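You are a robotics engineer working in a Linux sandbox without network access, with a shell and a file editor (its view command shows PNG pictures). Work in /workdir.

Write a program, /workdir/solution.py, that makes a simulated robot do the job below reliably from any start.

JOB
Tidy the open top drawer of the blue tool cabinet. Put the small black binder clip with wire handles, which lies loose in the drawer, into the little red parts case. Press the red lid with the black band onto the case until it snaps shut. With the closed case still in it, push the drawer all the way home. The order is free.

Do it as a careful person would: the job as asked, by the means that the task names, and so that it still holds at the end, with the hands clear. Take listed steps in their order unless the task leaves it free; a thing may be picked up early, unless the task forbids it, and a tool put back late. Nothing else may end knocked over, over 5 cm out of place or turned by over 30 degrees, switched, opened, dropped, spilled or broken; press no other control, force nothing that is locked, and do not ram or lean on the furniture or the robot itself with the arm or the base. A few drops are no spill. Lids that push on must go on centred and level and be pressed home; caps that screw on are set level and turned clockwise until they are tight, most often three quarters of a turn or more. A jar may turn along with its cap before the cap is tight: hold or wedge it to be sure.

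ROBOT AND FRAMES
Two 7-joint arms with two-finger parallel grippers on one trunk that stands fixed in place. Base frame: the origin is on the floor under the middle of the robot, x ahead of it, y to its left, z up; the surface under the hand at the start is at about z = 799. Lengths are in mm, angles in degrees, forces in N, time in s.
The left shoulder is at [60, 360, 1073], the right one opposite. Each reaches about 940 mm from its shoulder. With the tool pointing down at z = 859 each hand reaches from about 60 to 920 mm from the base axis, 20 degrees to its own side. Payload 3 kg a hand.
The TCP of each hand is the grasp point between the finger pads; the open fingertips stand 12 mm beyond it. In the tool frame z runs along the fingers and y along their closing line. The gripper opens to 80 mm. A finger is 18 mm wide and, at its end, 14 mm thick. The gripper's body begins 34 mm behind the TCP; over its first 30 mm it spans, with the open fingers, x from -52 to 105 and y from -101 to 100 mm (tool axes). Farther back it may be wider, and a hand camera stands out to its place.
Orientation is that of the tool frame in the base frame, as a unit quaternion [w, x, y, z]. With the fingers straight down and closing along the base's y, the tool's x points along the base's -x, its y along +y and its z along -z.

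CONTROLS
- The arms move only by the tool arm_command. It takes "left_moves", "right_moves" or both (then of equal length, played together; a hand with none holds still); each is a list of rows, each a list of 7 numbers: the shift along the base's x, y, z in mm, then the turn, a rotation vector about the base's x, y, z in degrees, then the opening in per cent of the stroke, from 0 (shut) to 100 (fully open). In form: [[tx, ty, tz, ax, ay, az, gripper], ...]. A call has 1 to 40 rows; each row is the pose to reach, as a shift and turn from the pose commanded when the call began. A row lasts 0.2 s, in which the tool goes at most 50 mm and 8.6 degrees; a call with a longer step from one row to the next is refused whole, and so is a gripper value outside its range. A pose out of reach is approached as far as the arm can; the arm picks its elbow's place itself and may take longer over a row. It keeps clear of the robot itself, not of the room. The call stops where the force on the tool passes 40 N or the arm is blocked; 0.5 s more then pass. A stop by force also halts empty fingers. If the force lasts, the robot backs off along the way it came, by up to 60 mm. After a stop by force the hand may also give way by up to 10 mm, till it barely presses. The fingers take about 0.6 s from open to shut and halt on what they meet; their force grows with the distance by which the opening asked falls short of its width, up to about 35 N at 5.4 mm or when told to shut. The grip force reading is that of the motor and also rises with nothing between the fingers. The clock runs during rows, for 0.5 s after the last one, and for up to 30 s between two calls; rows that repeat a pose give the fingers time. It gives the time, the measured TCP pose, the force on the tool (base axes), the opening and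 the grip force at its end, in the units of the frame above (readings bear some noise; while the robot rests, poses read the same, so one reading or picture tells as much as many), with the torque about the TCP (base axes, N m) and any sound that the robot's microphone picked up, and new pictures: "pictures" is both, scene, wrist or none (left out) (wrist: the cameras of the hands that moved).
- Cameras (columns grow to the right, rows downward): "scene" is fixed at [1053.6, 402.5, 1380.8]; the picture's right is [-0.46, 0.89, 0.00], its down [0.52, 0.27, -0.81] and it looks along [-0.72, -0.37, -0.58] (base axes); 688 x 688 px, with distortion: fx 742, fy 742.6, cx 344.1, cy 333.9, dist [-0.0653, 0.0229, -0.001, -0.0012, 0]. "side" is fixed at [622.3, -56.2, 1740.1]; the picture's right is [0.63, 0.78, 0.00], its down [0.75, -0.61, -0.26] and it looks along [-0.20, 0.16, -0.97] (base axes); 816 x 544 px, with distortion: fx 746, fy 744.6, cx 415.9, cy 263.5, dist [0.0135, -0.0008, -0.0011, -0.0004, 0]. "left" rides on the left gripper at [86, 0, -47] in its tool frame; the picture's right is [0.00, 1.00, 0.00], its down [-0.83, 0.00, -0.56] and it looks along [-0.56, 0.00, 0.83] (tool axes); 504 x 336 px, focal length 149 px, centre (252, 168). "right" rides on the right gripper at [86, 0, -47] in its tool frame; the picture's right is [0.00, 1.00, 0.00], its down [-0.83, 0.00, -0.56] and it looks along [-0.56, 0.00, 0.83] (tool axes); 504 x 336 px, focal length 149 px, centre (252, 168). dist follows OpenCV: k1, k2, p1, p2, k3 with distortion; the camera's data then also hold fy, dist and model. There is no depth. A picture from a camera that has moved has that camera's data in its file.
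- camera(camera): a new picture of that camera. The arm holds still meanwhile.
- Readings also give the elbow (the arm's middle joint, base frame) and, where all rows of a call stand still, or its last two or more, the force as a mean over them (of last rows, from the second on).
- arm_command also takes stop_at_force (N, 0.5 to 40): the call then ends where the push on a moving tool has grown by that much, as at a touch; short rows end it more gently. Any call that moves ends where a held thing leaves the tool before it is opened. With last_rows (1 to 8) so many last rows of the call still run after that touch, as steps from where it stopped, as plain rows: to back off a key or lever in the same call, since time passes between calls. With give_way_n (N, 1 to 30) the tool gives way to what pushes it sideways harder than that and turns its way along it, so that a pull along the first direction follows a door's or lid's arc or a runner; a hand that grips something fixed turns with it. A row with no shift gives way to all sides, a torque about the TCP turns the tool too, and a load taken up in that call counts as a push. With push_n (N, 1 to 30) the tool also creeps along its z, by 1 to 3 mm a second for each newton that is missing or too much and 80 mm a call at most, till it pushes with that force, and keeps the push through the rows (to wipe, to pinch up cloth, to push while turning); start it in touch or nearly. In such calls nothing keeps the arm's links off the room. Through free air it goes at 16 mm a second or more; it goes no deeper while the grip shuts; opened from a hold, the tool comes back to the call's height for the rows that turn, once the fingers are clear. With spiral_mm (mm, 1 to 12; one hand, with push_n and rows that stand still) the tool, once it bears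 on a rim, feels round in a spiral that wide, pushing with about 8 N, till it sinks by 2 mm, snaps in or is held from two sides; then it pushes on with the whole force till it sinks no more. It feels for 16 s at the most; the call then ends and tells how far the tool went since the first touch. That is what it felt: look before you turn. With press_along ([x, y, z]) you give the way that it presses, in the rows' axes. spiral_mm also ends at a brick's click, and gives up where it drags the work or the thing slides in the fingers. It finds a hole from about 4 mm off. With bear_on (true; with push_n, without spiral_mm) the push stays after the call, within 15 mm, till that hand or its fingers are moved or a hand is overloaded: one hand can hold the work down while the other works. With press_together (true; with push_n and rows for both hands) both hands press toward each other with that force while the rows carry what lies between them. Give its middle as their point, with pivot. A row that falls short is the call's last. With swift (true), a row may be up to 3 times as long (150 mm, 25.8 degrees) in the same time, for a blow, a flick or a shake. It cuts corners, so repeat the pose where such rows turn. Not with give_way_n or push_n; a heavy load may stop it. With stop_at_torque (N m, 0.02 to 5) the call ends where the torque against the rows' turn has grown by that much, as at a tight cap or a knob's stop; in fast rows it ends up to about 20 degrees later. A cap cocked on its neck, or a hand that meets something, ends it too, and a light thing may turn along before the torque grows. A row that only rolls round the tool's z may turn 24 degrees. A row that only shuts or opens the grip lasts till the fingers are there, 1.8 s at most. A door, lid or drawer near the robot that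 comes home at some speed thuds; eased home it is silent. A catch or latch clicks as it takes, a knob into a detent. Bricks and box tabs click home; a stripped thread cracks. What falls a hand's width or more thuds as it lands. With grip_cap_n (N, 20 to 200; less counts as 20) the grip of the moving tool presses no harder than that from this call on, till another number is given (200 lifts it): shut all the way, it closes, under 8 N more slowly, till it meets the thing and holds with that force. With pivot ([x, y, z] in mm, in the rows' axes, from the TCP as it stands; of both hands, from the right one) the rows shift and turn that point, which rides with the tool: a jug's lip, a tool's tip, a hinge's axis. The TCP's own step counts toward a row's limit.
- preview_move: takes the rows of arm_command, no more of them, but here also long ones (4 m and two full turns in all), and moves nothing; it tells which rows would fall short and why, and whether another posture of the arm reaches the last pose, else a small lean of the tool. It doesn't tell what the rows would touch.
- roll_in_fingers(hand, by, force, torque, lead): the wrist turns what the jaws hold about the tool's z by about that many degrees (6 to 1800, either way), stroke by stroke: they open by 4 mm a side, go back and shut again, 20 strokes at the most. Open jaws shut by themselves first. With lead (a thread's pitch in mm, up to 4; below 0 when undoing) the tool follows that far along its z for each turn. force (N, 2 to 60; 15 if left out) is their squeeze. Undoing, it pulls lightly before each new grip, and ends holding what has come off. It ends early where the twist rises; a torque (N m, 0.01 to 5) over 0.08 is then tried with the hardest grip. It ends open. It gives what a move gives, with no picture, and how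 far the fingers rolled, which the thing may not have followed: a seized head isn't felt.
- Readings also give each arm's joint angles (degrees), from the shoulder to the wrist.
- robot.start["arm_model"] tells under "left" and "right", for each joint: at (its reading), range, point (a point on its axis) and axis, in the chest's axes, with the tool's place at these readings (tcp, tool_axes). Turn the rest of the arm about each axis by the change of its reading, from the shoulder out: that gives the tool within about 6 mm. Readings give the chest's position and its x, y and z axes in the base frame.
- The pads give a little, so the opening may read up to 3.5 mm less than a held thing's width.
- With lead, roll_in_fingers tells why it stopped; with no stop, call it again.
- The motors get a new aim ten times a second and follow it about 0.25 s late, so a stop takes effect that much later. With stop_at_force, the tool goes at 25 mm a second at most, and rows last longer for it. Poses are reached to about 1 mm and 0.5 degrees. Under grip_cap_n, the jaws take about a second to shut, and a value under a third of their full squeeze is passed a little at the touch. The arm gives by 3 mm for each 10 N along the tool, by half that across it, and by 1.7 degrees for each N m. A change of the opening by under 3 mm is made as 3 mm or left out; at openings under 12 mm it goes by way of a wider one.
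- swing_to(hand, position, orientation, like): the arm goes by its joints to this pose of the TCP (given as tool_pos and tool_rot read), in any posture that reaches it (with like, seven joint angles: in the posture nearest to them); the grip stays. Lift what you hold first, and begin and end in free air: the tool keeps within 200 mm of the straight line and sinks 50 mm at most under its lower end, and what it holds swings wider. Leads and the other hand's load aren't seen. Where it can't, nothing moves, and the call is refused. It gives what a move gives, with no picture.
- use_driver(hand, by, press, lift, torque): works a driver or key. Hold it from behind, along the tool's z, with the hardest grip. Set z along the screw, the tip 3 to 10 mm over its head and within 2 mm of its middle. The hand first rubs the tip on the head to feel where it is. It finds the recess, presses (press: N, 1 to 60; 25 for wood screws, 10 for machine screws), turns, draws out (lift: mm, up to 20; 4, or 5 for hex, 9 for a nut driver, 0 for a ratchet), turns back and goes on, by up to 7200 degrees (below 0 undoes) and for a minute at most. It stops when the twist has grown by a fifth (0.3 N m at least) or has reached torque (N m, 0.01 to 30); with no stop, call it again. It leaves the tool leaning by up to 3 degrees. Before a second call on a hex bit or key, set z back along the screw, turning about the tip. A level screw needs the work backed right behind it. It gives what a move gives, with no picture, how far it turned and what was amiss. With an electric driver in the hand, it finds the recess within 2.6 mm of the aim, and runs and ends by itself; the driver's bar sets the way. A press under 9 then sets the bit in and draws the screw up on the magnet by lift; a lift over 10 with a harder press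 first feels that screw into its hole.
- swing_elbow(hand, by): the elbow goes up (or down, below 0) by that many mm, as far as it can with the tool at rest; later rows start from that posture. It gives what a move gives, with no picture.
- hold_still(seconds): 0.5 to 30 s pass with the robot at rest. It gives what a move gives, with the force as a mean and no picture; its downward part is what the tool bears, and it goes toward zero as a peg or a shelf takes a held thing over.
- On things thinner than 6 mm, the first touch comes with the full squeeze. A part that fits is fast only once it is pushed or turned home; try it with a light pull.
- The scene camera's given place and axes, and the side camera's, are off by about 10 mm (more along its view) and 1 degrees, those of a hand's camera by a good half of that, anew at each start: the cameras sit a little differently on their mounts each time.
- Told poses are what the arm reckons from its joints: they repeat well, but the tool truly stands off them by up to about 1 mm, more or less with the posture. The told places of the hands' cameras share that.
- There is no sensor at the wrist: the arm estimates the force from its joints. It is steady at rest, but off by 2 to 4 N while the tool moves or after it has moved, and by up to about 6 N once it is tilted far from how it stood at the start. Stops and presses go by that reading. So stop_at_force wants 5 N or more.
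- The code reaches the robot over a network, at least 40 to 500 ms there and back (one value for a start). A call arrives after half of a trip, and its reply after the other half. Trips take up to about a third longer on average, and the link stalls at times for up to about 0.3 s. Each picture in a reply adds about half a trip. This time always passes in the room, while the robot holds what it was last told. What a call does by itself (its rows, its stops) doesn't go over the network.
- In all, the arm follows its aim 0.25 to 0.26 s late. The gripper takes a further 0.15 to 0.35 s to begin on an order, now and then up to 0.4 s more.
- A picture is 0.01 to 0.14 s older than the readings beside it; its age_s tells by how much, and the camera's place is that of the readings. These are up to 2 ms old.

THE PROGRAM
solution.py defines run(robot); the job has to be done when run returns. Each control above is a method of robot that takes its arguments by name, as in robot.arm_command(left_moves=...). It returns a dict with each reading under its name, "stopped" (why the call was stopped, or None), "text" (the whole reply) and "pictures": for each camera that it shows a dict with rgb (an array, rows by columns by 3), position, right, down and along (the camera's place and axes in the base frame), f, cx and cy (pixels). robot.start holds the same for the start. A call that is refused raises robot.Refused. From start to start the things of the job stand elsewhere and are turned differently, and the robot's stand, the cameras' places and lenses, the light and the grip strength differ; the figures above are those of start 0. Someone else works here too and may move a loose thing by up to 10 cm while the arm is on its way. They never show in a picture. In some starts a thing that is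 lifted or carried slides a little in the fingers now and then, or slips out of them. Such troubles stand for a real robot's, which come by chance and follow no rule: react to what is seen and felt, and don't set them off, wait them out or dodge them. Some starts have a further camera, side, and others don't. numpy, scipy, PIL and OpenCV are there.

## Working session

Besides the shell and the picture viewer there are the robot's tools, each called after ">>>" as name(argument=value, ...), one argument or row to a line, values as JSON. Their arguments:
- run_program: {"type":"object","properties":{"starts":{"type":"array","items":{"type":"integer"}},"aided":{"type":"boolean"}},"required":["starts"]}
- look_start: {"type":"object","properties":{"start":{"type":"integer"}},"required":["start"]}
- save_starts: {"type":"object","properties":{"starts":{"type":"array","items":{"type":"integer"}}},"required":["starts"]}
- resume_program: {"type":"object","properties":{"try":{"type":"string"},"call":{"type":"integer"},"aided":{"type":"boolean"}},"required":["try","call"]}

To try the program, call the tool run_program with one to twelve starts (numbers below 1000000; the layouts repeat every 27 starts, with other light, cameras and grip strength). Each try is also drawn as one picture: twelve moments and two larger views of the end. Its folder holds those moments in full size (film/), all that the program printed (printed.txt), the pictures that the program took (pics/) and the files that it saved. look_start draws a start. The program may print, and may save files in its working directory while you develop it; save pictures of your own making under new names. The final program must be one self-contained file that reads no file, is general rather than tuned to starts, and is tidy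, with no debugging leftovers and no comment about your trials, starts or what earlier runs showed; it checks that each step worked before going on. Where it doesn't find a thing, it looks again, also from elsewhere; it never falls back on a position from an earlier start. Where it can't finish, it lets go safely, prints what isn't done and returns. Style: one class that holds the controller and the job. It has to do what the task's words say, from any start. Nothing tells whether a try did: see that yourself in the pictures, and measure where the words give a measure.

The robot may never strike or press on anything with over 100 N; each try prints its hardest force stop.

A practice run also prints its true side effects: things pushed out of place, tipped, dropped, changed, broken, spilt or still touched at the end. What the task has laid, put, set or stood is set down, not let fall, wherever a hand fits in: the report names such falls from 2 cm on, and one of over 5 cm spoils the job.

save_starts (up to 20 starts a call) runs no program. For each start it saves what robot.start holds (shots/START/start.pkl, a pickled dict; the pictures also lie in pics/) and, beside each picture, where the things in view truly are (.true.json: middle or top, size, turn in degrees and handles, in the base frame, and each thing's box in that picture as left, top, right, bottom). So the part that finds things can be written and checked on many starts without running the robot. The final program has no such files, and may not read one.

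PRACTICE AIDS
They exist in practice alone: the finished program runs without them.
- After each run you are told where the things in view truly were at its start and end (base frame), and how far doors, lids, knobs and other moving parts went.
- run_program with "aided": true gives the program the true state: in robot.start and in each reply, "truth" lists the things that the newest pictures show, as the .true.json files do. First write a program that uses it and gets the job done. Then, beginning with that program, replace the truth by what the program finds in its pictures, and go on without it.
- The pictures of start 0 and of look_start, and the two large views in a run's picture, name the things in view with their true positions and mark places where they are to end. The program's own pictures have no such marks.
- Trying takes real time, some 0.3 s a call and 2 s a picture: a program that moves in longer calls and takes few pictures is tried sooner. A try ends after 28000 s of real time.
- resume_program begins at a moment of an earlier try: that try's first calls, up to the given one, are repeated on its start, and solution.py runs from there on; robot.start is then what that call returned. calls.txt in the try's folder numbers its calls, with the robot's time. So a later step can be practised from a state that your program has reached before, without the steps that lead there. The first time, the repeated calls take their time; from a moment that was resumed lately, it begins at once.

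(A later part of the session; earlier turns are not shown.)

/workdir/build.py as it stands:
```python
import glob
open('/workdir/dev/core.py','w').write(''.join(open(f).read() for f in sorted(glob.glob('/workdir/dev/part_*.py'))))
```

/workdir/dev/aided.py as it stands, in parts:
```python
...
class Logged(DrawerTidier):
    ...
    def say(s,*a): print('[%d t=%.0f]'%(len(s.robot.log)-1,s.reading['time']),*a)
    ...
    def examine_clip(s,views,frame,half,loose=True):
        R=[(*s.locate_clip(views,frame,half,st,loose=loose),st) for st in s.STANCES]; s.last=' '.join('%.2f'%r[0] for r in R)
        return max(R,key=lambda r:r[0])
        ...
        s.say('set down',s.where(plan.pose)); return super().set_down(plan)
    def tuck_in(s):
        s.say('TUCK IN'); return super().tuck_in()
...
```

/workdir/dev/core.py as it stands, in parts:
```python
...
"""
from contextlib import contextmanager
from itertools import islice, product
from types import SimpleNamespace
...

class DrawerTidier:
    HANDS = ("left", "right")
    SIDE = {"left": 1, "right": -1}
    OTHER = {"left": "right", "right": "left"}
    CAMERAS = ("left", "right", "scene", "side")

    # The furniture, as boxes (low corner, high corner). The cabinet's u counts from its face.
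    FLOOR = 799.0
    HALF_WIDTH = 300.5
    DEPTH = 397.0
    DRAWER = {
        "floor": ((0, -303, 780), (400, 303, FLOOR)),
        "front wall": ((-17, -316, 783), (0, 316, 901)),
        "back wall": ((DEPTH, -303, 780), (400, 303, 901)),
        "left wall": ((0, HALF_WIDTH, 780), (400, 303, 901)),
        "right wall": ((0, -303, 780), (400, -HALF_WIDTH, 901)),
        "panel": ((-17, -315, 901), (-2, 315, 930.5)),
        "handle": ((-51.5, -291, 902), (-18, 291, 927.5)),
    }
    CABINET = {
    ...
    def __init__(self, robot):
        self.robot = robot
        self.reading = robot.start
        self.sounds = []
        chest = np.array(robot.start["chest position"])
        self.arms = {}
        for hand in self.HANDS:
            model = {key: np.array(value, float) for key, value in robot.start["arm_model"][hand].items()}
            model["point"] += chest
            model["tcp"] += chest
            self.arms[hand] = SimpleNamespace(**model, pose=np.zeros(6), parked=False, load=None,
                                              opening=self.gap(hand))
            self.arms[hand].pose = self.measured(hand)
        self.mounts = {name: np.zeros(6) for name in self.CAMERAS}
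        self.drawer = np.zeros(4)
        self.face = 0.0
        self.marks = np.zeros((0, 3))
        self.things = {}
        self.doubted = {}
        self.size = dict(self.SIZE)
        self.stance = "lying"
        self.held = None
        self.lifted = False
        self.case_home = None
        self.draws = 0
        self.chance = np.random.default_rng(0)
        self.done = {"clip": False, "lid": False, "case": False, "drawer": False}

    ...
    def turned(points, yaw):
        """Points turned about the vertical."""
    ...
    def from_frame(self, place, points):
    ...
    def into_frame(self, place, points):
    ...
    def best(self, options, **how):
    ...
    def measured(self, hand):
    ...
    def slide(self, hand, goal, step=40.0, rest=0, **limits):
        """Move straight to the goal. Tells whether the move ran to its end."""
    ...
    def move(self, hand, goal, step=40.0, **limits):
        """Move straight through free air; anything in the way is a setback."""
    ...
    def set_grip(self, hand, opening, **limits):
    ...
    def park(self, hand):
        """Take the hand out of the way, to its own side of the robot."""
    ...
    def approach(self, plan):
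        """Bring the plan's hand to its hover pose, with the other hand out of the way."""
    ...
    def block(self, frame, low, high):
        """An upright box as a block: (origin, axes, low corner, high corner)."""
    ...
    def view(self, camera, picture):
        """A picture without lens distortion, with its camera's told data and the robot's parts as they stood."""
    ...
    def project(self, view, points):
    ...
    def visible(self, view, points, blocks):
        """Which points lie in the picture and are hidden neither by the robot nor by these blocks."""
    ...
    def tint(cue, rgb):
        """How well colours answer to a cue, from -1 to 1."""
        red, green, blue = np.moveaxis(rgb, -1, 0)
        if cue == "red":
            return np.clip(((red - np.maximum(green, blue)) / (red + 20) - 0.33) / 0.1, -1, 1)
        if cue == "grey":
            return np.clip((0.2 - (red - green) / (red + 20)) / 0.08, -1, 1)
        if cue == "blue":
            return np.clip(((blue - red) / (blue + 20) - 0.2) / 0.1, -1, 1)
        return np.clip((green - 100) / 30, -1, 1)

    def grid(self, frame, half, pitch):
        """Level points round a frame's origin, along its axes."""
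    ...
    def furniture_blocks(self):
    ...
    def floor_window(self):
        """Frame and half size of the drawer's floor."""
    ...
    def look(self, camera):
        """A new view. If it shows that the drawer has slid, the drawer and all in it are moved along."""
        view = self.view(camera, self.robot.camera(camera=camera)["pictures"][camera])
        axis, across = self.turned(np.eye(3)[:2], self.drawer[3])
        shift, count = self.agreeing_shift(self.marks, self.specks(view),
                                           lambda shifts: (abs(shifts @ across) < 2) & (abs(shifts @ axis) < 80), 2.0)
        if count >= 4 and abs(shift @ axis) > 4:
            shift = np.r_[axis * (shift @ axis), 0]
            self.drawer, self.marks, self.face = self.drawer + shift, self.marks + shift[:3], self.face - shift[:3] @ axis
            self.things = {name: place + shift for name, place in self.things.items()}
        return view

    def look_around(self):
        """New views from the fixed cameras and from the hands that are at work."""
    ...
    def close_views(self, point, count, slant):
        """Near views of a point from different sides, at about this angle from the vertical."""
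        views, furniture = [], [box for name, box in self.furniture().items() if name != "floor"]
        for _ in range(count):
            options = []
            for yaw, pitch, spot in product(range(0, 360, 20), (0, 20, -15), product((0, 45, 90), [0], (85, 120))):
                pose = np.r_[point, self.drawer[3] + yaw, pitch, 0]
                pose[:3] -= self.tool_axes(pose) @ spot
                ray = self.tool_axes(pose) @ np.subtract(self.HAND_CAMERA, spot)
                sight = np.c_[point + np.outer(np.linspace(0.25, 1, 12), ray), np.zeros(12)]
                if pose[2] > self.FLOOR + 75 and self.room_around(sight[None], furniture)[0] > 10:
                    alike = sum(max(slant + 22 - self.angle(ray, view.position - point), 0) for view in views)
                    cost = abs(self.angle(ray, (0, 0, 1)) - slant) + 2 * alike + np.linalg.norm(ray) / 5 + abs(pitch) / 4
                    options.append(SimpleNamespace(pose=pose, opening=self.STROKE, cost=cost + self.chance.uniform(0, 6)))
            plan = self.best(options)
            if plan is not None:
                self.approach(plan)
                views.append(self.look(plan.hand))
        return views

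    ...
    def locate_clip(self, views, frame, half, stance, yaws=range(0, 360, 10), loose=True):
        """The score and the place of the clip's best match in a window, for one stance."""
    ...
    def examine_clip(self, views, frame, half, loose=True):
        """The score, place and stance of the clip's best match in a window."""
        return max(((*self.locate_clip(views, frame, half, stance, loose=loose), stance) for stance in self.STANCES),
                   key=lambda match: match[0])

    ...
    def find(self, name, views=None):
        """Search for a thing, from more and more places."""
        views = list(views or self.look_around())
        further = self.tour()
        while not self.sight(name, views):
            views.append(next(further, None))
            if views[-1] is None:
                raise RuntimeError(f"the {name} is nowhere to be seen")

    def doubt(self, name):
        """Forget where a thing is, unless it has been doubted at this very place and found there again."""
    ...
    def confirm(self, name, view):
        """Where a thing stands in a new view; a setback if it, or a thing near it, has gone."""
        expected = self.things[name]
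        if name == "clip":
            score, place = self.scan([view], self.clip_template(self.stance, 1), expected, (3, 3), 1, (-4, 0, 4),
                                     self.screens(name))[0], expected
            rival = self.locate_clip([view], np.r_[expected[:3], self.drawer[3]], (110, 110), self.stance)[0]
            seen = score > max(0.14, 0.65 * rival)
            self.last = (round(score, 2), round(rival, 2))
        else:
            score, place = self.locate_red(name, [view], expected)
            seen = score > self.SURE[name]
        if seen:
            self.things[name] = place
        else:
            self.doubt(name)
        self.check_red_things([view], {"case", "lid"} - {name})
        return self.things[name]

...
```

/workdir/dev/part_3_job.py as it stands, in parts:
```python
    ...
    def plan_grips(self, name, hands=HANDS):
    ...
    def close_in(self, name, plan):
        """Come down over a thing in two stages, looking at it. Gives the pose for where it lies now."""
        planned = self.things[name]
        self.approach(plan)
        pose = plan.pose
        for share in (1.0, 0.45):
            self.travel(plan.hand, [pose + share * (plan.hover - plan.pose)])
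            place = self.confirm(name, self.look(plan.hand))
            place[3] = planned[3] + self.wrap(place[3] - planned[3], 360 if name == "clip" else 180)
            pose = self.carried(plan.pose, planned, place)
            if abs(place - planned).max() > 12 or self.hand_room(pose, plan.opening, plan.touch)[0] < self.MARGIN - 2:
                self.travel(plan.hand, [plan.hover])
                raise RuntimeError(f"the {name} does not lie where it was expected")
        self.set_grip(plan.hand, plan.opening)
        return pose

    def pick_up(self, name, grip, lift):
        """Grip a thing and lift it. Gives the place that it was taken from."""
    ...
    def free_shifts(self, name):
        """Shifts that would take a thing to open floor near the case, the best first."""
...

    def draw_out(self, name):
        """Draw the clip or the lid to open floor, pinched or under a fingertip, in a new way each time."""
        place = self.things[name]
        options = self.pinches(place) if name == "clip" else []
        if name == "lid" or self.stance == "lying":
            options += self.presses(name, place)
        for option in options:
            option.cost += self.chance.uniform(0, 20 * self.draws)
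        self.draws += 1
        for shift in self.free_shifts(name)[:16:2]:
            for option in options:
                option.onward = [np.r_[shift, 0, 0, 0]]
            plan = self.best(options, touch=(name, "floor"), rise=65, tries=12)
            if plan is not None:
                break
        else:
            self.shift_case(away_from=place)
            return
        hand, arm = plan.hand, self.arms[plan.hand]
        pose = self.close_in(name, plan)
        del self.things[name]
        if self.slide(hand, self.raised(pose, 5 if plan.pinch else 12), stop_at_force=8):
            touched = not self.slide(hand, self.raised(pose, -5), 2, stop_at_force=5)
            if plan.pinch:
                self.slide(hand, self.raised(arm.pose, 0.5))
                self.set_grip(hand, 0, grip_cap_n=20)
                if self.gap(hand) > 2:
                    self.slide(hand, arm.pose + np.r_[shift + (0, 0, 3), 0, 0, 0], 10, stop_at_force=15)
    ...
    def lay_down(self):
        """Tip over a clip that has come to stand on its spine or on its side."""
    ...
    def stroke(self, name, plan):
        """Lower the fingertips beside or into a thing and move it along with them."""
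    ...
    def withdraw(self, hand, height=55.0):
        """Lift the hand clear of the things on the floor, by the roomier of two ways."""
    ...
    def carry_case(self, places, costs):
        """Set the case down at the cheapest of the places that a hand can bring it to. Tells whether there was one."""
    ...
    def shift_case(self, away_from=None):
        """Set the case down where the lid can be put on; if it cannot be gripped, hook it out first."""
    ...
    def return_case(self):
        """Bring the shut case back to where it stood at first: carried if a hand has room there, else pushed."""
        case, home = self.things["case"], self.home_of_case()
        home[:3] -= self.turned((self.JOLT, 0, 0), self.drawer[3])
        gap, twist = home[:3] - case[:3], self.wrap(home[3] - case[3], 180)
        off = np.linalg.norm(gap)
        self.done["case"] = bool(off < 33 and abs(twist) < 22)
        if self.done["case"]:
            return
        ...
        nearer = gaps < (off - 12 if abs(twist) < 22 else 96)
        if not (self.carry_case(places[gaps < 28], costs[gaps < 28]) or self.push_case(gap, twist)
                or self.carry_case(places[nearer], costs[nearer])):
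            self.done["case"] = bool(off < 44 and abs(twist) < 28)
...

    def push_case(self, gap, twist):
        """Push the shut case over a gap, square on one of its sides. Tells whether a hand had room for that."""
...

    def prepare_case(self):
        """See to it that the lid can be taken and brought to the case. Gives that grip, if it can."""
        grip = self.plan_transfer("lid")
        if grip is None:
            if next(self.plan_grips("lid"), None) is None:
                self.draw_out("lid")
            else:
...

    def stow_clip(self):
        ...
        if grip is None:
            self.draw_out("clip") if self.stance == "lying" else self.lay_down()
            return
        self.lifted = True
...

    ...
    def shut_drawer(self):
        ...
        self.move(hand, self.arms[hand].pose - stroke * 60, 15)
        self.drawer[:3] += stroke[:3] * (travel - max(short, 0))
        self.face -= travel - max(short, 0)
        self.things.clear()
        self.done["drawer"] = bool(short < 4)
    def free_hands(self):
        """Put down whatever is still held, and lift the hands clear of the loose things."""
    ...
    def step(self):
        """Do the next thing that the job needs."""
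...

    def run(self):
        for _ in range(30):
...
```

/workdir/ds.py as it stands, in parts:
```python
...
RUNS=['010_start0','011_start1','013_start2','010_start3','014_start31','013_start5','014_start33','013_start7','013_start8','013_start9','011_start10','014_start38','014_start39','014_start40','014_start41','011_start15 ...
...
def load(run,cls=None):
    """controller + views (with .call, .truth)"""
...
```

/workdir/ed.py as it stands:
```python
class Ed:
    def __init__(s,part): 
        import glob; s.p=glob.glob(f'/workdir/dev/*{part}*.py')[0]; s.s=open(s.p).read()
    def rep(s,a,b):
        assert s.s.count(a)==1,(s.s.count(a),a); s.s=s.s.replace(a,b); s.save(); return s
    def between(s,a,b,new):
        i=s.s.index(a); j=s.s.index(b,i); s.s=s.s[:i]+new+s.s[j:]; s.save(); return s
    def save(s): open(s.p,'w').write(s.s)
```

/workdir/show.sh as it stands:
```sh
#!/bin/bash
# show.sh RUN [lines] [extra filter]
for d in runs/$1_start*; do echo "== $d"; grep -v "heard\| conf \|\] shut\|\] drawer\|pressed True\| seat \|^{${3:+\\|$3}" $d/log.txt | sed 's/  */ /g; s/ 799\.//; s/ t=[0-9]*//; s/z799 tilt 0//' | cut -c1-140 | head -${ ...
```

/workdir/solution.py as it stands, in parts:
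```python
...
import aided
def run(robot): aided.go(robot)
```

View /workdir/viz/a.png

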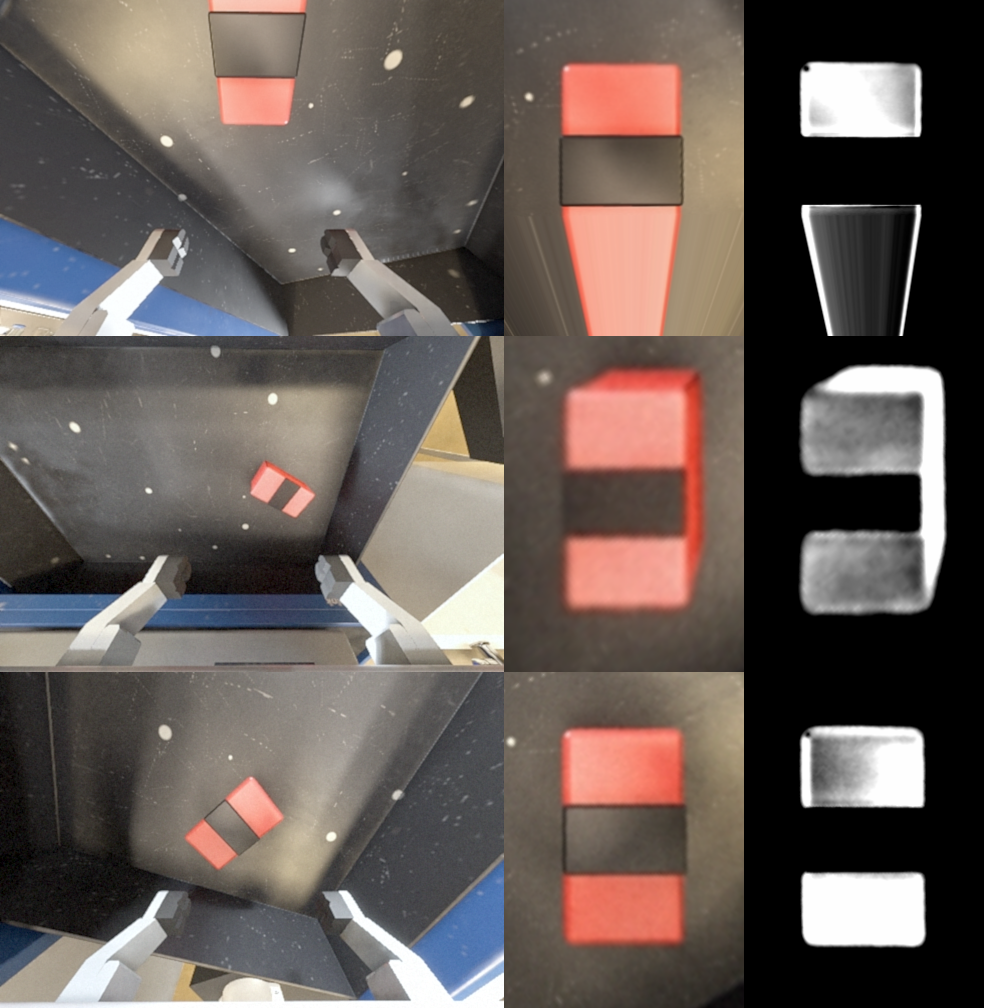

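```bash
cd /workdir && cat > t42.py <<'EOF'
from ds import *
out={'lid':[],'floor':[]}
for run in RUNS+['016_start7','016_start27','016_start40','015_start1']:
    c,V=load(run); 
    for v in V[:26]:
        T=v.truth
        if 'lid' not in T or T['lid'][2]>800: continue
        T0=V[0].truth; c.drawer=T['drawer']; c.face=T['face']; c.reading=v.reading
        if v.camera not in c.HANDS: continue
        P=c.from_frame(T['lid'],[(x,y,12) for x in(-30,30) for y in(-8,0,8)])
        bl=c.furniture_blocks()+[c.block(T['case'],(-55,-35,0),(55,35,48))]
        ok=c.visible(v,P,bl)
        im=cv2.GaussianBlur(v.rgb,(0,0),1)
        if ok.all() and np.linalg.norm(P[0]-v.position)<330:
            px=c.project(v,P).round().astype(int); out['lid']+=list(im[px[:,1],px[:,0]])
        P=c.grid(*c.floor_window(),15).reshape(-1,3)
        P=P[(np.linalg.norm((P-T['lid'][:3])[:,:2],axis=1)>85)&(np.linalg.norm((P-T['case'][:3])[:,:2],axis=1)>140)]
        P=P[c.visible(v,P,bl)]; px=c.project(v,P).round().astype(int); out['floor']+=list(im[px[:,1],px[:,0]])
pickle.dump(out,open('/tmp/col.pkl','wb'))
EOF
python3 t42.py; python3 - <<'EOF'
import pickle,numpy as np
np.set_printoptions(precision=2,suppress=True)
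o={k:np.array(v) for k,v in pickle.load(open('/tmp/col.pkl','rb')).items()}
F={'old':lambda r,g,b:(r-np.maximum(g,b))/(r+20),'new':lambda r,g,b:(r-g-abs(g-b))/(r+20),'new.5':lambda r,g,b:(r-g-np.maximum(.6*(g-b),b-g))/(r+20),'abs':lambda r,g,b:(r-g-np.maximum(.6*(g-b),b-g))/(0.4*r+60)}
for n,f in F.items(): print(n,len(o['lid']),np.percentile(f(*o['lid'].T),[0,0.5,1,2,5,10,50]),np.percentile(f(*o['floor'].T),[50,90,99,99.9,99.99,100]))
i=np.argsort(F['new.5'](*o['lid'].T))[:40:4]; print(o['lid'][i].round())
EOF
```

```text
old 840 [0.01 0.08 0.14 0.36 0.44 0.47 0.57] [0.08 0.12 0.15 0.16 0.34 0.51]
new 840 [-0.02  0.03  0.09  0.27  0.36  0.4   0.5 ] [-0.    0.04  0.07  0.1   0.31  0.45]
new.5 840 [0.01 0.03 0.11 0.3  0.4  0.43 0.53] [0.03 0.06 0.08 0.11 0.33 0.47]
abs 840 [0.01 0.03 0.08 0.44 0.63 0.69 0.84] [0.02 0.05 0.08 0.1  0.34 0.72]
[[ 72.  66.  70.]
 [ 22.  18.  15.]
 [  9.   6.   4.]
 [ 74.  55.  52.]
 [255. 158. 133.]
 [255. 154. 131.]
 [237. 134. 114.]
 [255. 141. 122.]
 [254. 138. 117.]
 [247. 132. 107.]]
```

```bash
cd /workdir && python3 - <<'EOF'
from ed import Ed
e=Ed('2_pictures')
e.rep("np.clip(((red - np.maximum(green, blue)) / (red + 20) - 0.33) / 0.1, -1, 1)","np.clip(((red - 1.5 * green + 0.5 * blue) / (0.4 * red + 60) - 0.3) / 0.1, -1, 1)")
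e=Ed('2_see')
e.rep("product((0, 45, 90), [0], (85, 120))","product((0, 40, 72), [0], (85, 120))")
e.rep("            self.last = (round(score, 2), round(rival, 2))\n","")
e.rep('''            shift = np.r_[axis * (shift @ axis), 0]
            self.drawer, self.marks, self.face = self.drawer + shift, self.marks + shift[:3], self.face - shift[:3] @ axis
            self.things = {name: place + shift for name, place in self.things.items()}
        return view
''','''            self.note_slide(shift @ axis)
        return view

    def note_slide(self, inward):
        """Move the drawer, and all that is known in it, along its runners."""
        shift = np.r_[self.turned((inward, 0, 0), self.drawer[3]), 0]
        self.drawer, self.marks, self.face = self.drawer + shift, self.marks + shift[:3], self.face - inward
        self.things = {name: place + shift for name, place in self.things.items()}
''')
e.rep('''"""A new view. If it shows that the drawer has slid, the drawer and all in it are moved along."""''','''"""A new view. The marks on the drawer's floor show whether the drawer has slid."""''')
e.rep('''        """The score, place and stance of the clip's best match in a window."""
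        return max(((*self.locate_clip(views, frame, half, stance, loose=loose), stance) for stance in self.STANCES),
''','''        """The score, place and stance of the clip's best match in a window. Untouched, it lies flat."""
        stances = self.STANCES if self.touched else ["lying"]
        return max(((*self.locate_clip(views, frame, half, stance, loose=loose), stance) for stance in stances),
''')
e.rep('''            if views[-1] is None:
                raise RuntimeError(f"the {name} is nowhere to be seen")
''','''            if views[-1] is None:
                self.open_wider()
                raise RuntimeError(f"the {name} is nowhere to be seen")
''')
e=Ed('0_head')
e.rep("        self.lifted = False\n","        self.touched = False\n        self.lifted = False\n")
e.rep("    DEPTH = 397.0\n","    DEPTH = 397.0\n    WIDEST = 352.0  # the u of the cabinet's face with the drawer just short of its end stop\n")
e=Ed('3_job')
e.rep('''        self.set_grip(plan.hand, plan.opening)
        return pose
''','''        self.set_grip(plan.hand, plan.opening)
        self.touched |= name == "clip"
        return pose
''')
e.rep('''        for shift in self.free_shifts(name)[:16:2]:
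            for option in options:
                option.onward = [np.r_[shift, 0, 0, 0]]
            plan = self.best(options, touch=(name, "floor"), rise=65, tries=12)
            if plan is not None:
                break
        else:
            self.shift_case(away_from=place)
            return
        hand, arm = plan.hand, self.arms[plan.hand]
''','''        plan = self.plan_draw(name, options)
        if plan is None:
            self.clear_way(name, options)
            return
        hand, arm, shift = plan.hand, self.arms[plan.hand], plan.onward[0][:3]
''')
e.rep('''    def draw_out(self, name):''','''    def plan_draw(self, name, options):
        for shift in self.free_shifts(name)[:16:2]:
            for option in options:
                option.onward = [np.r_[shift, 0, 0, 0]]
            plan = self.best(options, touch=(name, "floor"), rise=65, tries=12)
            if plan is not None:
                return plan
        return None

    def clear_way(self, name, options):
        """Move whatever keeps the hands from a thing: the cabinet's overhang, the case or the lid."""
        if self.make_way(name):
            return
        place = self.things[name]
        for other in sorted(set(self.things) - {name}, key=lambda other: np.linalg.norm((self.things[other] - place)[:2])):
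            if other != "clip" and np.linalg.norm((self.things[other] - place)[:2]) < 170:
                self.shift_case(away_from=place) if other == "case" else self.shift_lid(away_from=place)
                return
        raise RuntimeError(f"no hand can get at the {name}")

    def draw_out(self, name):''')
e.rep('''    def prepare_case(self):''','''    def open_wider(self):
        """Draw the drawer further out, with the shut fingertips behind its front. Tells whether there was more to gain."""
        gain, slack = self.WIDEST - self.face, 10
        way = np.r_[self.turned((-gain - slack, 0, 0), self.drawer[3]), 0, 0, 0]
        options = [SimpleNamespace(pose=np.r_[self.from_frame(self.drawer, (self.FINGER_HALF_WIDTH + slack, v, 908)),
                                              self.drawer[3] + yaw, 0, 0], opening=0, cost=abs(v) / 10, onward=[way])
                   for v, yaw in product(range(-240, 241, 60), (0, 180))]
        plan = self.best(options, touch=("front wall", "panel", "handle"), rise=55) if gain > 15 else None
        if plan is None:
            return False
        self.approach(plan)
        self.set_grip(plan.hand, 0)
        self.move(plan.hand, plan.pose, 15, stop_at_force=8)
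        self.slide(plan.hand, plan.pose + way, 3, stop_at_force=25)
        self.note_slide(slack - np.linalg.norm((self.measured(plan.hand) - plan.pose)[:2]))
        self.move(plan.hand, self.arms[plan.hand].pose - way * slack / (gain + slack))
        self.withdraw(plan.hand)
        self.look_around()
        return True

    def make_way(self, *names):
        """Open the drawer wider if one of these things lies near the cabinet. Tells whether it did."""
        rearmost = max(self.into_frame(self.drawer, self.things[name][:3])[0] for name in names)
        return rearmost > self.face - 90 and self.open_wider()

    def prepare_case(self):''')
e.rep('''        if grip is None:
            if next(self.plan_grips("lid"), None) is None:''','''        if grip is None and not self.make_way("lid", "case"):
            if next(self.plan_grips("lid"), None) is None:''')
e.rep('''            self.draw_out("clip") if self.stance == "lying" else self.lay_down()
''','''            if not self.make_way("clip", "case"):
                self.draw_out("clip") if self.stance == "lying" else self.lay_down()
''')
e.rep('''        self.drawer[:3] += stroke[:3] * (travel - max(short, 0))
        self.face -= travel - max(short, 0)
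''','''        self.note_slide(travel - max(short, 0))
''')
EOF
```

```text
(no output)
```

```bash
cd /workdir && python3 - <<'EOF'
from ed import Ed
e=Ed('3_job')
e.between('    def plan_draw(self, name, options):','    def draw_out(self, name):','')
e.rep('''        plan = self.plan_draw(name, options)
        if plan is None:
            self.clear_way(name, options)
            return
        hand, arm, shift = plan.hand, self.arms[plan.hand], plan.onward[0][:3]
''','''        for shift in self.free_shifts(name)[:16:2]:
            for option in options:
                option.onward = [np.r_[shift, 0, 0, 0]]
            plan = self.best(options, touch=(name, "floor"), rise=65, tries=12)
            if plan is not None:
                break
        else:
            if np.linalg.norm((self.things["case"] - place)[:2]) > 170:
                raise RuntimeError(f"no hand can get at the {name}")
            self.shift_case(away_from=place)
            return
        hand, arm = plan.hand, self.arms[plan.hand]
''')
e.rep('''        if not (self.carry_case(places[gaps < 28], costs[gaps < 28]) or self.push_case(gap, twist)
                or self.carry_case(places[nearer], costs[nearer])):''','''        if not (self.carry_case(places[gaps < 28], costs[gaps < 28]) or self.make_way("case")
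                or self.push_case(gap, twist) or self.carry_case(places[nearer], costs[nearer])):''')
e.between('    def run(self):','\n\ndef run(robot):','''    def give_up(self):
        """Let go of whatever is held and take the hands away, as far as that can be done."""
        with suppress(RuntimeError, self.robot.Refused):
            self.free_hands()
            for hand in self.HANDS:
                self.park(hand)

    def run(self):
        setbacks = Counter()
        for _ in range(50):
            try:
                self.step()
            except (RuntimeError, self.robot.Refused) as setback:
                print("Setback:", setback)
                setbacks[str(setback)] += 1
            if self.done["drawer"] or max(setbacks.values(), default=0) > 4:
                break
        if not self.done["drawer"]:
            self.give_up()
        undone = [words for key, words in self.GOALS.items() if not self.done[key]]
        print("Not done: " + ", ".join(undone) if undone else "The job is done.")
''')
e=Ed('0_head')
e.rep("from contextlib import contextmanager\n","from collections import Counter\nfrom contextlib import contextmanager, suppress\n")
e.rep('''        self.done = {"clip": False, "lid": False, "case": False, "drawer": False}''','''        self.done = dict.fromkeys(self.GOALS, False)''')
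e.rep('''class DrawerTidier:
''','''class DrawerTidier:
    GOALS = {"clip": "putting the clip into the case", "lid": "snapping the lid shut",
             "case": "leaving the shut case in its place", "drawer": "pushing the drawer home"}

''')
s=open('dev/aided.py').read()
s=s.replace("for st in s.STANCES]; s.last","for st in (s.STANCES if s.touched else ['lying'])]; s.last")
s=s.replace("    def tuck_in(s):","    def open_wider(s):\n        r=super().open_wider(); s.say('OPEN WIDER',r,round(s.face),s.robot.T.get('top tool cabinet drawer',{}).get('now')); return r\n    def tuck_in(s):")
open('dev/aided.py','w').write(s)
EOF
python3 build.py; cat solution.py
```

```text
import sys; sys.path.insert(0,'/workdir/dev')
import aided
def run(robot): aided.go(robot)
```

>>> run_program(
  starts=[15,2,3,5,6,8],
  aided=true,
)

```text
start 15: the program ran to its end; ended at 271 s after 154 calls; force stops 1, the hardest at 40 N; side effects: none; picture: runs/017_start15/film.png
truly, at the start (base frame, mm): binder clip middle [759.0, 157.0, 807.0], turned -100.0 degrees; red fuse case middle [442.0, 74.0, 819.0], turned 88.0 degrees; top tool cabinet drawer middle [496.0, 70.0, 841.0], slid to 330.0 (shut 0.0, open 375.0); lab oven heat dial middle [523.0, -183.0, 1032.0], turned to 0.0 degrees (shut 0.0, open 270.0); lab oven door middle [646.0, -85.0, 1315.0], turned to 0.0 degrees (shut 0.0, open 110.0); fuse case lid middle [410.0, -57.0, 806.0], turned 45.0 degrees
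truly, at the end (base frame, mm): red fuse case middle [691.0, -176.0, 819.0], turned 88.0 degrees; top tool cabinet drawer middle [729.0, -163.0, 841.0], slid to 0.0 (shut 0.0, open 375.0); fuse case lid middle [691.0, -176.0, 846.0], turned 88.0 degrees; lab oven heat dial middle [523.0, -183.0, 1032.0], turned to 0.0 degrees (shut 0.0, open 270.0); second tool cabinet drawer middle [729.0, -163.0, 694.0], slid to 0.0 (shut 0.0, open 375.0); lab oven door middle [646.0, -85.0, 1315.0], turned to 0.0 degrees (shut 0.0, open 110.0)
truly, parts that move: top tool cabinet drawer slides from 0 (shut) to 375 (open) mm: 330 at the start, 0 to 371.1 on the way, 0 at the end; lab oven heat dial turns from 0 (shut) to 270 (open) degrees: 0 at the start, 0 to 0 on the way, 0 at the end; lab oven door turns from 0 (shut) to 110 (open) degrees: 0 at the start, 0 to 0 on the way, 0 at the end; second tool cabinet drawer slides from 0 (shut) to 375 (open) mm: 0 at the start, 0 to 0 on the way, 0 at the end; third tool cabinet drawer slides from 0 (shut) to 375 (open) mm: 0 at the start, 0 to 0 on the way, 0 at the end
The job is done. | setbacks 0 leant 0 cpu 40 s

start 2: the program ran to its end; ended at 216 s after 103 calls; force stops 0; side effects: none; picture: runs/017_start2/film.png
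truly, at the start (base frame, mm): binder clip middle [448.0, -38.0, 807.0], turned -40.0 degrees; red fuse case middle [605.0, 55.0, 819.0], turned 124.0 degrees; top tool cabinet drawer middle [451.0, -100.0, 841.0], slid to 330.0 (shut 0.0, open 375.0); lab oven heat dial middle [649.0, -260.0, 1032.0], turned to 0.0 degrees (shut 0.0, open 270.0); lab oven door middle [666.0, -103.0, 1315.0], turned to 0.0 degrees (shut 0.0, open 110.0); fuse case lid middle [480.0, -250.0, 806.0], turned 90.0 degrees
truly, at the end (base frame, mm): binder clip middle [933.0, 68.0, 811.0], turned 35.0 degrees; red fuse case middle [942.0, 56.0, 819.0], turned 125.0 degrees; top tool cabinet drawer middle [781.0, -100.0, 841.0], slid to 0.0 (shut 0.0, open 375.0); lab oven heat dial middle [649.0, -260.0, 1032.0], turned to 0.0 degrees (shut 0.0, open 270.0); second tool cabinet drawer middle [781.0, -100.0, 694.0], slid to 0.0 (shut 0.0, open 375.0); fuse case lid middle [942.0, 56.0, 846.0], turned -56.0 degrees; lab oven door middle [666.0, -103.0, 1315.0], turned to 0.0 degrees (shut 0.0, open 110.0); third tool cabinet drawer middle [781.0, -100.0, 547.0], slid to 0.0 (shut 0.0, open 375.0)
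truly, parts that move: top tool cabinet drawer slides from 0 (shut) to 375 (open) mm: 330 at the start, 0 to 368.9 on the way, 0 at the end; lab oven heat dial turns from 0 (shut) to 270 (open) degrees: 0 at the start, 0 to 0 on the way, 0 at the end; lab oven door turns from 0 (shut) to 110 (open) degrees: 0 at the start, 0 to 0 on the way, 0 at the end; second tool cabinet drawer slides from 0 (shut) to 375 (open) mm: 0 at the start, 0 to 0 on the way, 0 at the end; third tool cabinet drawer slides from 0 (shut) to 375 (open) mm: 0 at the start, 0 to 0 on the way, 0 at the end
The job is done. | setbacks 0 leant 0 cpu 20 s

start 3: the program ran to its end; ended at 245 s after 117 calls; force stops 0; side effects: none; picture: runs/017_start3/film.png
truly, at the start (base frame, mm): binder clip middle [451.0, 55.0, 807.0], turned -51.0 degrees; red fuse case middle [529.0, 86.0, 819.0], turned 90.0 degrees; top tool cabinet drawer middle [501.0, 50.0, 841.0], slid to 330.0 (shut 0.0, open 375.0); lab oven heat dial middle [699.0, -110.0, 1032.0], turned to -0.0 degrees (shut 0.0, open 270.0); fuse case lid middle [530.0, -100.0, 806.0], turned 90.0 degrees; lab oven door middle [716.0, 47.0, 1315.0], turned to 0.0 degrees (shut 0.0, open 110.0)
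truly, at the end (base frame, mm): binder clip middle [869.0, 93.0, 811.0], turned 1.0 degrees; red fuse case middle [874.0, 86.0, 819.0], turned 90.0 degrees; top tool cabinet drawer middle [831.0, 50.0, 841.0], slid to -0.0 (shut 0.0, open 375.0); lab oven heat dial middle [699.0, -110.0, 1032.0], turned to -0.0 degrees (shut 0.0, open 270.0); fuse case lid middle [874.0, 86.0, 846.0], turned 90.0 degrees; second tool cabinet drawer middle [831.0, 50.0, 694.0], slid to 0.0 (shut 0.0, open 375.0); lab oven door middle [716.0, 47.0, 1315.0], turned to 0.0 degrees (shut 0.0, open 110.0); third tool cabinet drawer middle [831.0, 50.0, 547.0], slid to 0.0 (shut 0.0, open 375.0)
truly, parts that move: top tool cabinet drawer slides from 0 (shut) to 375 (open) mm: 330 at the start, -0 to 330 on the way, -0 at the end; lab oven heat dial turns from 0 (shut) to 270 (open) degrees: -0 at the start, -0 to -0 on the way, -0 at the end; lab oven door turns from 0 (shut) to 110 (open) degrees: 0 at the start, 0 to 0 on the way, 0 at the end; second tool cabinet drawer slides from 0 (shut) to 375 (open) mm: 0 at the start, 0 to 0 on the way, 0 at the end; third tool cabinet drawer slides from 0 (shut) to 375 (open) mm: 0 at the start, 0 to 0 on the way, 0 at the end
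The job is done. | setbacks 0 leant 0 cpu 26 s

start 5: the program ran to its end; ended at 273 s after 126 calls; force stops 0; side effects: none; picture: runs/017_start5/film.png
truly, at the start (base frame, mm): binder clip middle [437.0, 177.0, 807.0], turned -160.0 degrees; red fuse case middle [643.0, -163.0, 819.0], turned -108.0 degrees; top tool cabinet drawer middle [501.0, 50.0, 841.0], slid to 330.0 (shut 0.0, open 375.0); lab oven heat dial middle [699.0, -110.0, 1032.0], turned to -0.0 degrees (shut 0.0, open 270.0); lab oven door middle [716.0, 47.0, 1315.0], turned to 0.0 degrees (shut 0.0, open 110.0); fuse case lid middle [530.0, -100.0, 806.0], turned 90.0 degrees
truly, at the end (base frame, mm): binder clip middle [607.0, -152.0, 811.0], turned -16.0 degrees; red fuse case middle [604.0, -163.0, 819.0], turned -108.0 degrees; top tool cabinet drawer middle [461.0, 50.0, 841.0], slid to 369.6 (shut 0.0, open 375.0)
truly, parts that move: top tool cabinet drawer slides from 0 (shut) to 375 (open) mm: 330 at the start, 330 to 369.6 on the way, 369.6 at the end; lab oven heat dial turns from 0 (shut) to 270 (open) degrees: -0 at the start, -0 to -0 on the way, -0 at the end; lab oven door turns from 0 (shut) to 110 (open) degrees: 0 at the start, 0 to 0 on the way, 0 at the end; second tool cabinet drawer slides from 0 (shut) to 375 (open) mm: 0 at the start, 0 to 0 on the way, 0 at the end; third tool cabinet drawer slides from 0 (shut) to 375 (open) mm: 0 at the start, 0 to 0 on the way, 0 at the end
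Not done: pushing the drawer home | setbacks 5 leant 0 cpu 40 s

start 6: the program ran to its end; ended at 173 s after 90 calls; force stops 0; side effects: none; picture: runs/017_start6/film.png
truly, at the start (base frame, mm): binder clip middle [593.0, 95.0, 807.0], turned -133.0 degrees; red fuse case middle [471.0, 88.0, 819.0], turned 35.0 degrees; top tool cabinet drawer middle [531.0, 36.0, 841.0], slid to 330.0 (shut 0.0, open 375.0); lab oven door middle [686.0, 186.0, 1315.0], turned to 0.0 degrees (shut 0.0, open 110.0); lab oven heat dial middle [784.0, 63.0, 1032.0], turned to -0.0 degrees (shut 0.0, open 270.0); fuse case lid middle [658.0, -50.0, 806.0], turned 135.0 degrees
truly, at the end (base frame, mm): red fuse case middle [714.0, 329.0, 819.0], turned 35.0 degrees; top tool cabinet drawer middle [764.0, 269.0, 841.0], slid to 0.0 (shut 0.0, open 375.0); lab oven heat dial middle [784.0, 63.0, 1032.0], turned to -0.0 degrees (shut 0.0, open 270.0); fuse case lid middle [714.0, 329.0, 846.0], turned 34.0 degrees; second tool cabinet drawer middle [764.0, 269.0, 694.0], slid to 0.0 (shut 0.0, open 375.0); lab oven door middle [686.0, 186.0, 1315.0], turned to 0.0 degrees (shut 0.0, open 110.0); third tool cabinet drawer middle [764.0, 269.0, 547.0], slid to 0.0 (shut 0.0, open 375.0)
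truly, parts that move: top tool cabinet drawer slides from 0 (shut) to 375 (open) mm: 330 at the start, -0 to 330 on the way, 0 at the end; lab oven door turns from 0 (shut) to 110 (open) degrees: 0 at the start, 0 to 0 on the way, 0 at the end; lab oven heat dial turns from 0 (shut) to 270 (open) degrees: -0 at the start, -0 to -0 on the way, -0 at the end; second tool cabinet drawer slides from 0 (shut) to 375 (open) mm: 0 at the start, 0 to 0 on the way, 0 at the end; third tool cabinet drawer slides from 0 (shut) to 375 (open) mm: 0 at the start, 0 to 0 on the way, 0 at the end
The job is done. | setbacks 0 leant 0 cpu 21 s

start 8: the program ran to its end; ended at 418 s after 211 calls; force stops 0; side effects: none; picture: runs/017_start8/film.png
truly, at the start (base frame, mm): binder clip middle [657.0, 65.0, 807.0], turned 111.0 degrees; red fuse case middle [548.0, 142.0, 819.0], turned -147.0 degrees; top tool cabinet drawer middle [551.0, -100.0, 841.0], slid to 330.0 (shut 0.0, open 375.0); lab oven heat dial middle [749.0, -260.0, 1032.0], turned to -0.0 degrees (shut 0.0, open 270.0); lab oven door middle [766.0, -103.0, 1315.0], turned to 0.0 degrees (shut 0.0, open 110.0); fuse case lid middle [580.0, -250.0, 806.0], turned 90.0 degrees
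truly, at the end (base frame, mm): binder clip middle [461.0, 79.0, 811.0], turned 120.0 degrees; red fuse case middle [462.0, 77.0, 819.0], turned -147.0 degrees; top tool cabinet drawer middle [510.0, -100.0, 841.0], slid to 370.7 (shut 0.0, open 375.0)
truly, parts that move: top tool cabinet drawer slides from 0 (shut) to 375 (open) mm: 330 at the start, 330 to 370.8 on the way, 370.7 at the end; lab oven heat dial turns from 0 (shut) to 270 (open) degrees: -0 at the start, -0 to -0 on the way, -0 at the end; lab oven door turns from 0 (shut) to 110 (open) degrees: 0 at the start, 0 to 0 on the way, 0 at the end; second tool cabinet drawer slides from 0 (shut) to 375 (open) mm: 0 at the start, 0 to 0 on the way, 0 at the end
Not done: leaving the shut case in its place, pushing the drawer home | setbacks 7 leant 0 cpu 53 s
```

```bash
cd /workdir; ./show.sh 017 40 "found lid" | cut -c1-130
```

```text
== runs/017_start15
[27] found case [ 61.6 -35.6 133.1] 1.02 err [0 0 0] 
[41] found clip [227.1 248.9 -54. ] lying 0.38 err [1 0 1] 
[41] surveyed [423.5 142.7 0. -45.1] 311 14 home [ 61.5 -35.5 133.1]
[41] pick case left [ 92.4 -66.3 839.9 43.1 15. 0. ] w 3
[48] set down [128.3 -54.2 839.9 43.1 15. 0. ]
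[57] found case [ 96.8 -23.1 133.2] 1.02 err [0 1 0] 
[65] OPEN WIDER True 351 371.1
[65] pinch clip [227.1 248.9 -54. ] left [223.7 239.4 814.4 96. -15. 0. ] open 80.0 by [ -22.6 -128. 0. ]
 [73] !! stopped in row 1 (left hand): the force on the tool passed its limit at 40 N (the readings are from after the stop); the 
[86] found clip [216.3 125. -82. ] lying 0.58 0.30 0.18 err [1 0 1] 
[86] pick clip left [200.5 122.8 816.4 8. 20. 0. ] w 32
[103] in case True lying 0.47 0.18 0.15 [803.0, 820.0]
[103] pick lid left [ 131.3 -150.2 814. -90. 0. 0. ] w 52
[126] pick case left [113.1 -41.7 833. -46.3 0. 0. ] w 50
[133] set down [ 93.2 -53.7 833. -46.9 0. 0. ]
[143] found case [ 75.7 -35.7 133.4] 0.88 err [1 0 0] 
The job is done.
== runs/017_start2
[31] found case [256.5 155. 123.9] 1.02 err [0 1 0] 
[38] found clip [ 99.4 61.9 -40. ] lying 0.53 err [0 0 0] 
[38] surveyed [348.5 -99.8 0. 0.1] 313 12 home [257.1 155.2 124. ]
[46] OPEN WIDER True 350 368.9
[46] pick clip right [ 89.7 50.5 816.9 50. 30. 0. ] w 32
[67] in case True lying 0.40 0.20 0.19 [803.0, 820.0]
[67] pick lid right [ 132.2 -152.1 815.4 -89.9 10. 0. ] w 52
The job is done.
== runs/017_start3
[27] found case [131.2 36.6 90.4] 1.02 err [-1 -1 0] 
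[36] found clip [ 52.6 7.4 -50. ] lying 0.46 err [-2 1 1] 
[36] surveyed [396.6 48.5 0. 0. ] 312 11 home [130.9 36.3 90.7]
[36] pinch clip [ 52.6 7.4 -50. ] left [ 66.6 15.6 812.5 -160. 0. 0. ] open 50.0 by [ 35. -60.6 0. ]
[60] found clip [ 83.1 -50.7 -70. ] lying 0.47 0.29 0.18 err [-3 0 0] 
[60] pick clip left [ 67.2 -56.8 815.4 -175. -10. 0. ] w 32
[81] in case True lying 0.47 0.22 0.16 [803.0, 820.0]
[81] pick lid right [ 131.6 -149.1 814. 90.1 0. 0. ] w 52
The job is done.
== runs/017_start5
[30] found case [ 244.6 -213.7 72.2] 1.03 err [ 1 -1 0] 
[46] found clip [ 37.6 127.7 -162. ] lying 0.42 err [-1 0 -2] 
[46] surveyed [398.7 49.2 0. 0.1] 312 12 home [ 244.9 -213.1 72.2]
[54] OPEN WIDER True 351 369.6
[54] pinch clip [ 37.6 127.7 -162. ] left [ 42.9 129.4 815.2 -172. -25. 0. ] open 80.0 by [ 99.6 -83.6 0. ]
[80] found clip [114.7 33.3 168. ] lying 0.58 0.24 0.16 err [ 0 1 -1] 
[80] pick clip left [ 118.4 50.9 814. -102. 0. 0. ] w 32
[101] in case True lying 0.57 0.36 0.18 [803.0, 820.0]
[101] pick lid left [ 131.4 -151.2 815.4 -90. 10. 0. ] w 52
Setback: no hand can push the drawer home
Setback: no hand can push the drawer home
Setback: no hand can push the drawer home
Setback: no hand can push the drawer home
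Setback: no hand can push the drawer home
Not done: pushing the drawer home
== runs/017_start6
[29] found case [ 97.5 79.3 169.6] 1.02 err [1 0 0] 
[35] found clip [ 188.5 -2. -176. ] lying 0.50 err [1 0 2] 
[35] surveyed [459.1 -37.2 0. 45. ] 313 12 home [ 96.6 79.2 169.7]
[35] pick clip left [187.2 16. 814. -86. 0. 0. ] w 32
[56] in case True lying 0.47 0.35 0.24 [803.0, 820.0]
[56] pick lid left [ 131.7 -149.3 815.4 -89.9 -10. 0. ] w 52
The job is done.
== runs/017_start8
[29] found case [ 98.8 241.4 32.7] 1.02 err [-1 0 0] 
[38] found clip [208.5 166. 108. ] lying 0.46 err [ 0 1 -3] 
[38] surveyed [448.1 -99.5 0. -0.1] 311 12 home [ 99.6 241.7 33.2]
[38] stroke case [ 98.8 241.4 32.7] left [100.3 238.8 839.9 -60. 30. 0. ] open 0 by [ 11.8 -67. 0. ]
[51] found case [118.4 184.9 26. ] 1.01 err [0 0 0] 
[51] pick clip left [225.6 171.6 814. 18. 0. 0. ] w 32
[55] DOUBT clip ['0.44', '0.03'] err [-50 -85 -4] 
Setback: the clip is no longer where it was
[60] in case False lying 0.74 [799.0, 816.0]
[71] found clip [259.2 250.1 114. ] lying 0.46 err [ 1 -1 2] 
[79] OPEN WIDER True 351 370.8
[79] pick case left [ 118. 184.4 833. -153.9 0. 0. ] w 50
[86] set down [ 75.6 133.7 833. -156.8 0. 0. ]
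[96] found case [ 75.9 133.5 23.1] 1.01 err [0 0 0] 
[96] pinch clip [259.2 250.1 114. ] left [254.3 236.3 814.4 64. -15. 0. ] open 70.0 by [ -65. -112.6 0. ]
[112] in case False lying 0.86 [799.0, 816.0]
[123] found clip [201.7 150.1 154. ] lying 0.50 0.20 0.19 err [0 0 0] 
[123] pick clip left [ 209.2 165.4 815.4 -116. 10. 0. ] w 32
[141] in case True lying 0.47 0.31 0.19 [803.0, 820.0]
[141] pick lid right [ 131.1 -151.8 816.4 -90.1 20. 0. ] w 52
[154] DOUBT case 0.41 err [-1 -1 0] 
Setback: the case is no longer where it was
[155] set down [ 130. -152.4 816.4 -89.8 20. 0. ]
[164] found case [ 75.6 133.4 23.1] 1.02 err [0 0 0] 
[167] NOT FOUND lid 0.00 
[173] pick lid right [ 128.1 -147.7 816.4 89.8 20. 0. ] w 52
[197] stroke case [ 77.1 134.1 23.2] right [112.4 80.3 818. -56.8 40. 0. ] open 36 by [-28.3 69.5 0. ]
[210] found case [ 52.1 177. 33.1] 0.83 err [-1 0 0] 
Setback: the case cannot be brought back to its place
Setback: the case cannot be brought back to its place
Setback: the case cannot be brought back to its place
Setback: the case cannot be brought back to its place
Setback: the case cannot be brought back to its place
Not done: leaving the shut case in its place, pushing the drawer home
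```

```bash
cd /workdir && python3 t7.py 017_start15 68 77 left | cut -c1-210; cat t9.py
```

```text
68 arm_command {'left_moves': (2, [0.0, 0.0, -35.8, -0.0, -0.0, 0.0, 100.0])} 
    -> [723.5 181.4 843.6] F [-0.7  0.4  1.5] w 79.6  | [730.0, 186.0, 807.0] -100.0 0 [799.0, 816.0]
69 camera {'camera': 'left'} [730.0, 186.0, 807.0] -100.0 0
70 arm_command {'left_moves': (1, [0.0, 0.0, -24.2, 0.0, 0.0, 0.0, 100.0]), 'stop_at_force': 8} 
    -> [723.3 181.3 819.1] F [0.5 0.6 2.6] w 79.6  | [730.0, 186.0, 807.0] -100.0 0 [799.0, 816.0]
71 arm_command {'left_moves': (5, [0.0, 0.0, -10.0, 0.0, 0.0, 0.0, 100.0]), 'stop_at_force': 5} 
    -> [723.5 181.1 812.6] F [ 0.2 -0.2  2.6] w 79.6 stopped in row 5 (left hand): the force on the too | [730.0, 186.0, 807.0] -100.0 0 [799.0, 816.0]
72 arm_command {'left_moves': (1, [0.0, 0.0, 0.5, 0.0, 0.0, 0.0, 100.0])} 
    -> [723.6 181.2 812.7] F [ 0.3 -0.2  2.5] w 79.6  | [730.0, 186.0, 807.0] -100.0 0 [799.0, 816.0]
73 arm_command {'left_moves': (3, [0.0, 0.0, 0.0, 0.0, 0.0, 0.0, 0.0]), 'grip_cap_n': 20} 
    -> [725.3 181.2 818.5] F [-0.8  1.5  3.7] w 30.6 stopped in row 1 (left hand): the force on the too | [742.0, 177.0, 807.0] -119.0 0 [799.0, 816.0]
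74 arm_command {'left_moves': (14, [-106.6, -74.4, 3.0, 0.0, 0.0, 0.0, 0.0]), 'stop_at_force': 15} 
    -> [617.7 107.3 820.9] F [1.2 0.8 0.7] w 21.1  | [635.0, 106.0, 810.0] -129.0 0 [801.0, 818.0]
75 arm_command {'left_moves': (3, [0.0, 0.0, 0.0, 0.0, 0.0, 0.0, 100.0]), 'grip_cap_n': 200} 
    -> [617.8 107.3 821. ] F [1.3 0.7 0.9] w 79.9  | [636.0, 106.0, 807.0] -128.0 0 [799.0, 816.0]
76 arm_command {'left_moves': (4, [0.0, 0.0, 55.0, 0.0, 0.0, 0.0, 100.0])} 
    -> [617.3 106.9 875.9] F [2.  0.4 0.4] w 79.9  | [636.0, 106.0, 807.0] -128.0 0 [799.0, 816.0]
77 camera {'camera': 'scene'} [636.0, 106.0, 807.0] -128.0 0
import sys; sys.path.insert(0,'dev')
from aided import *
class R: pass
def ctl(run,call):
    L=pickle.load(open(f'runs/{run}/log.pkl','rb')); r=R(); st=dict(L[0][2])
    for n,k,x,T in L[1:call+1]: st.update({a:b for a,b in x.items() if a!='pictures'})
    r.start=st; r.T=L[call][3]; r.log=[0]; c=Aided(r); c.true_drawer(); return c
if __name__=='__main__':
  for call in (45,46,47):
    c=ctl('008_start7',call); j=c.joints('left'); B=c.arm_balls('left',j)
    print(call,j,c.where(c.measured('left')),c.face)
    if call!=46: continue
    P,A,tcp,tool=c.chain('left',j); print(c.into_frame(c.drawer,P)); print(c.turned(A,-c.drawer[3]).round(2))
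    for b in B[6:]:
        d={n:c.distance(b[:3],x)-b[3] for n,x in c.furniture().items()}; n=min(d,key=d.get); print(c.into_frame(c.drawer,b[:3]),b[3],n,round(d[n],1))
```

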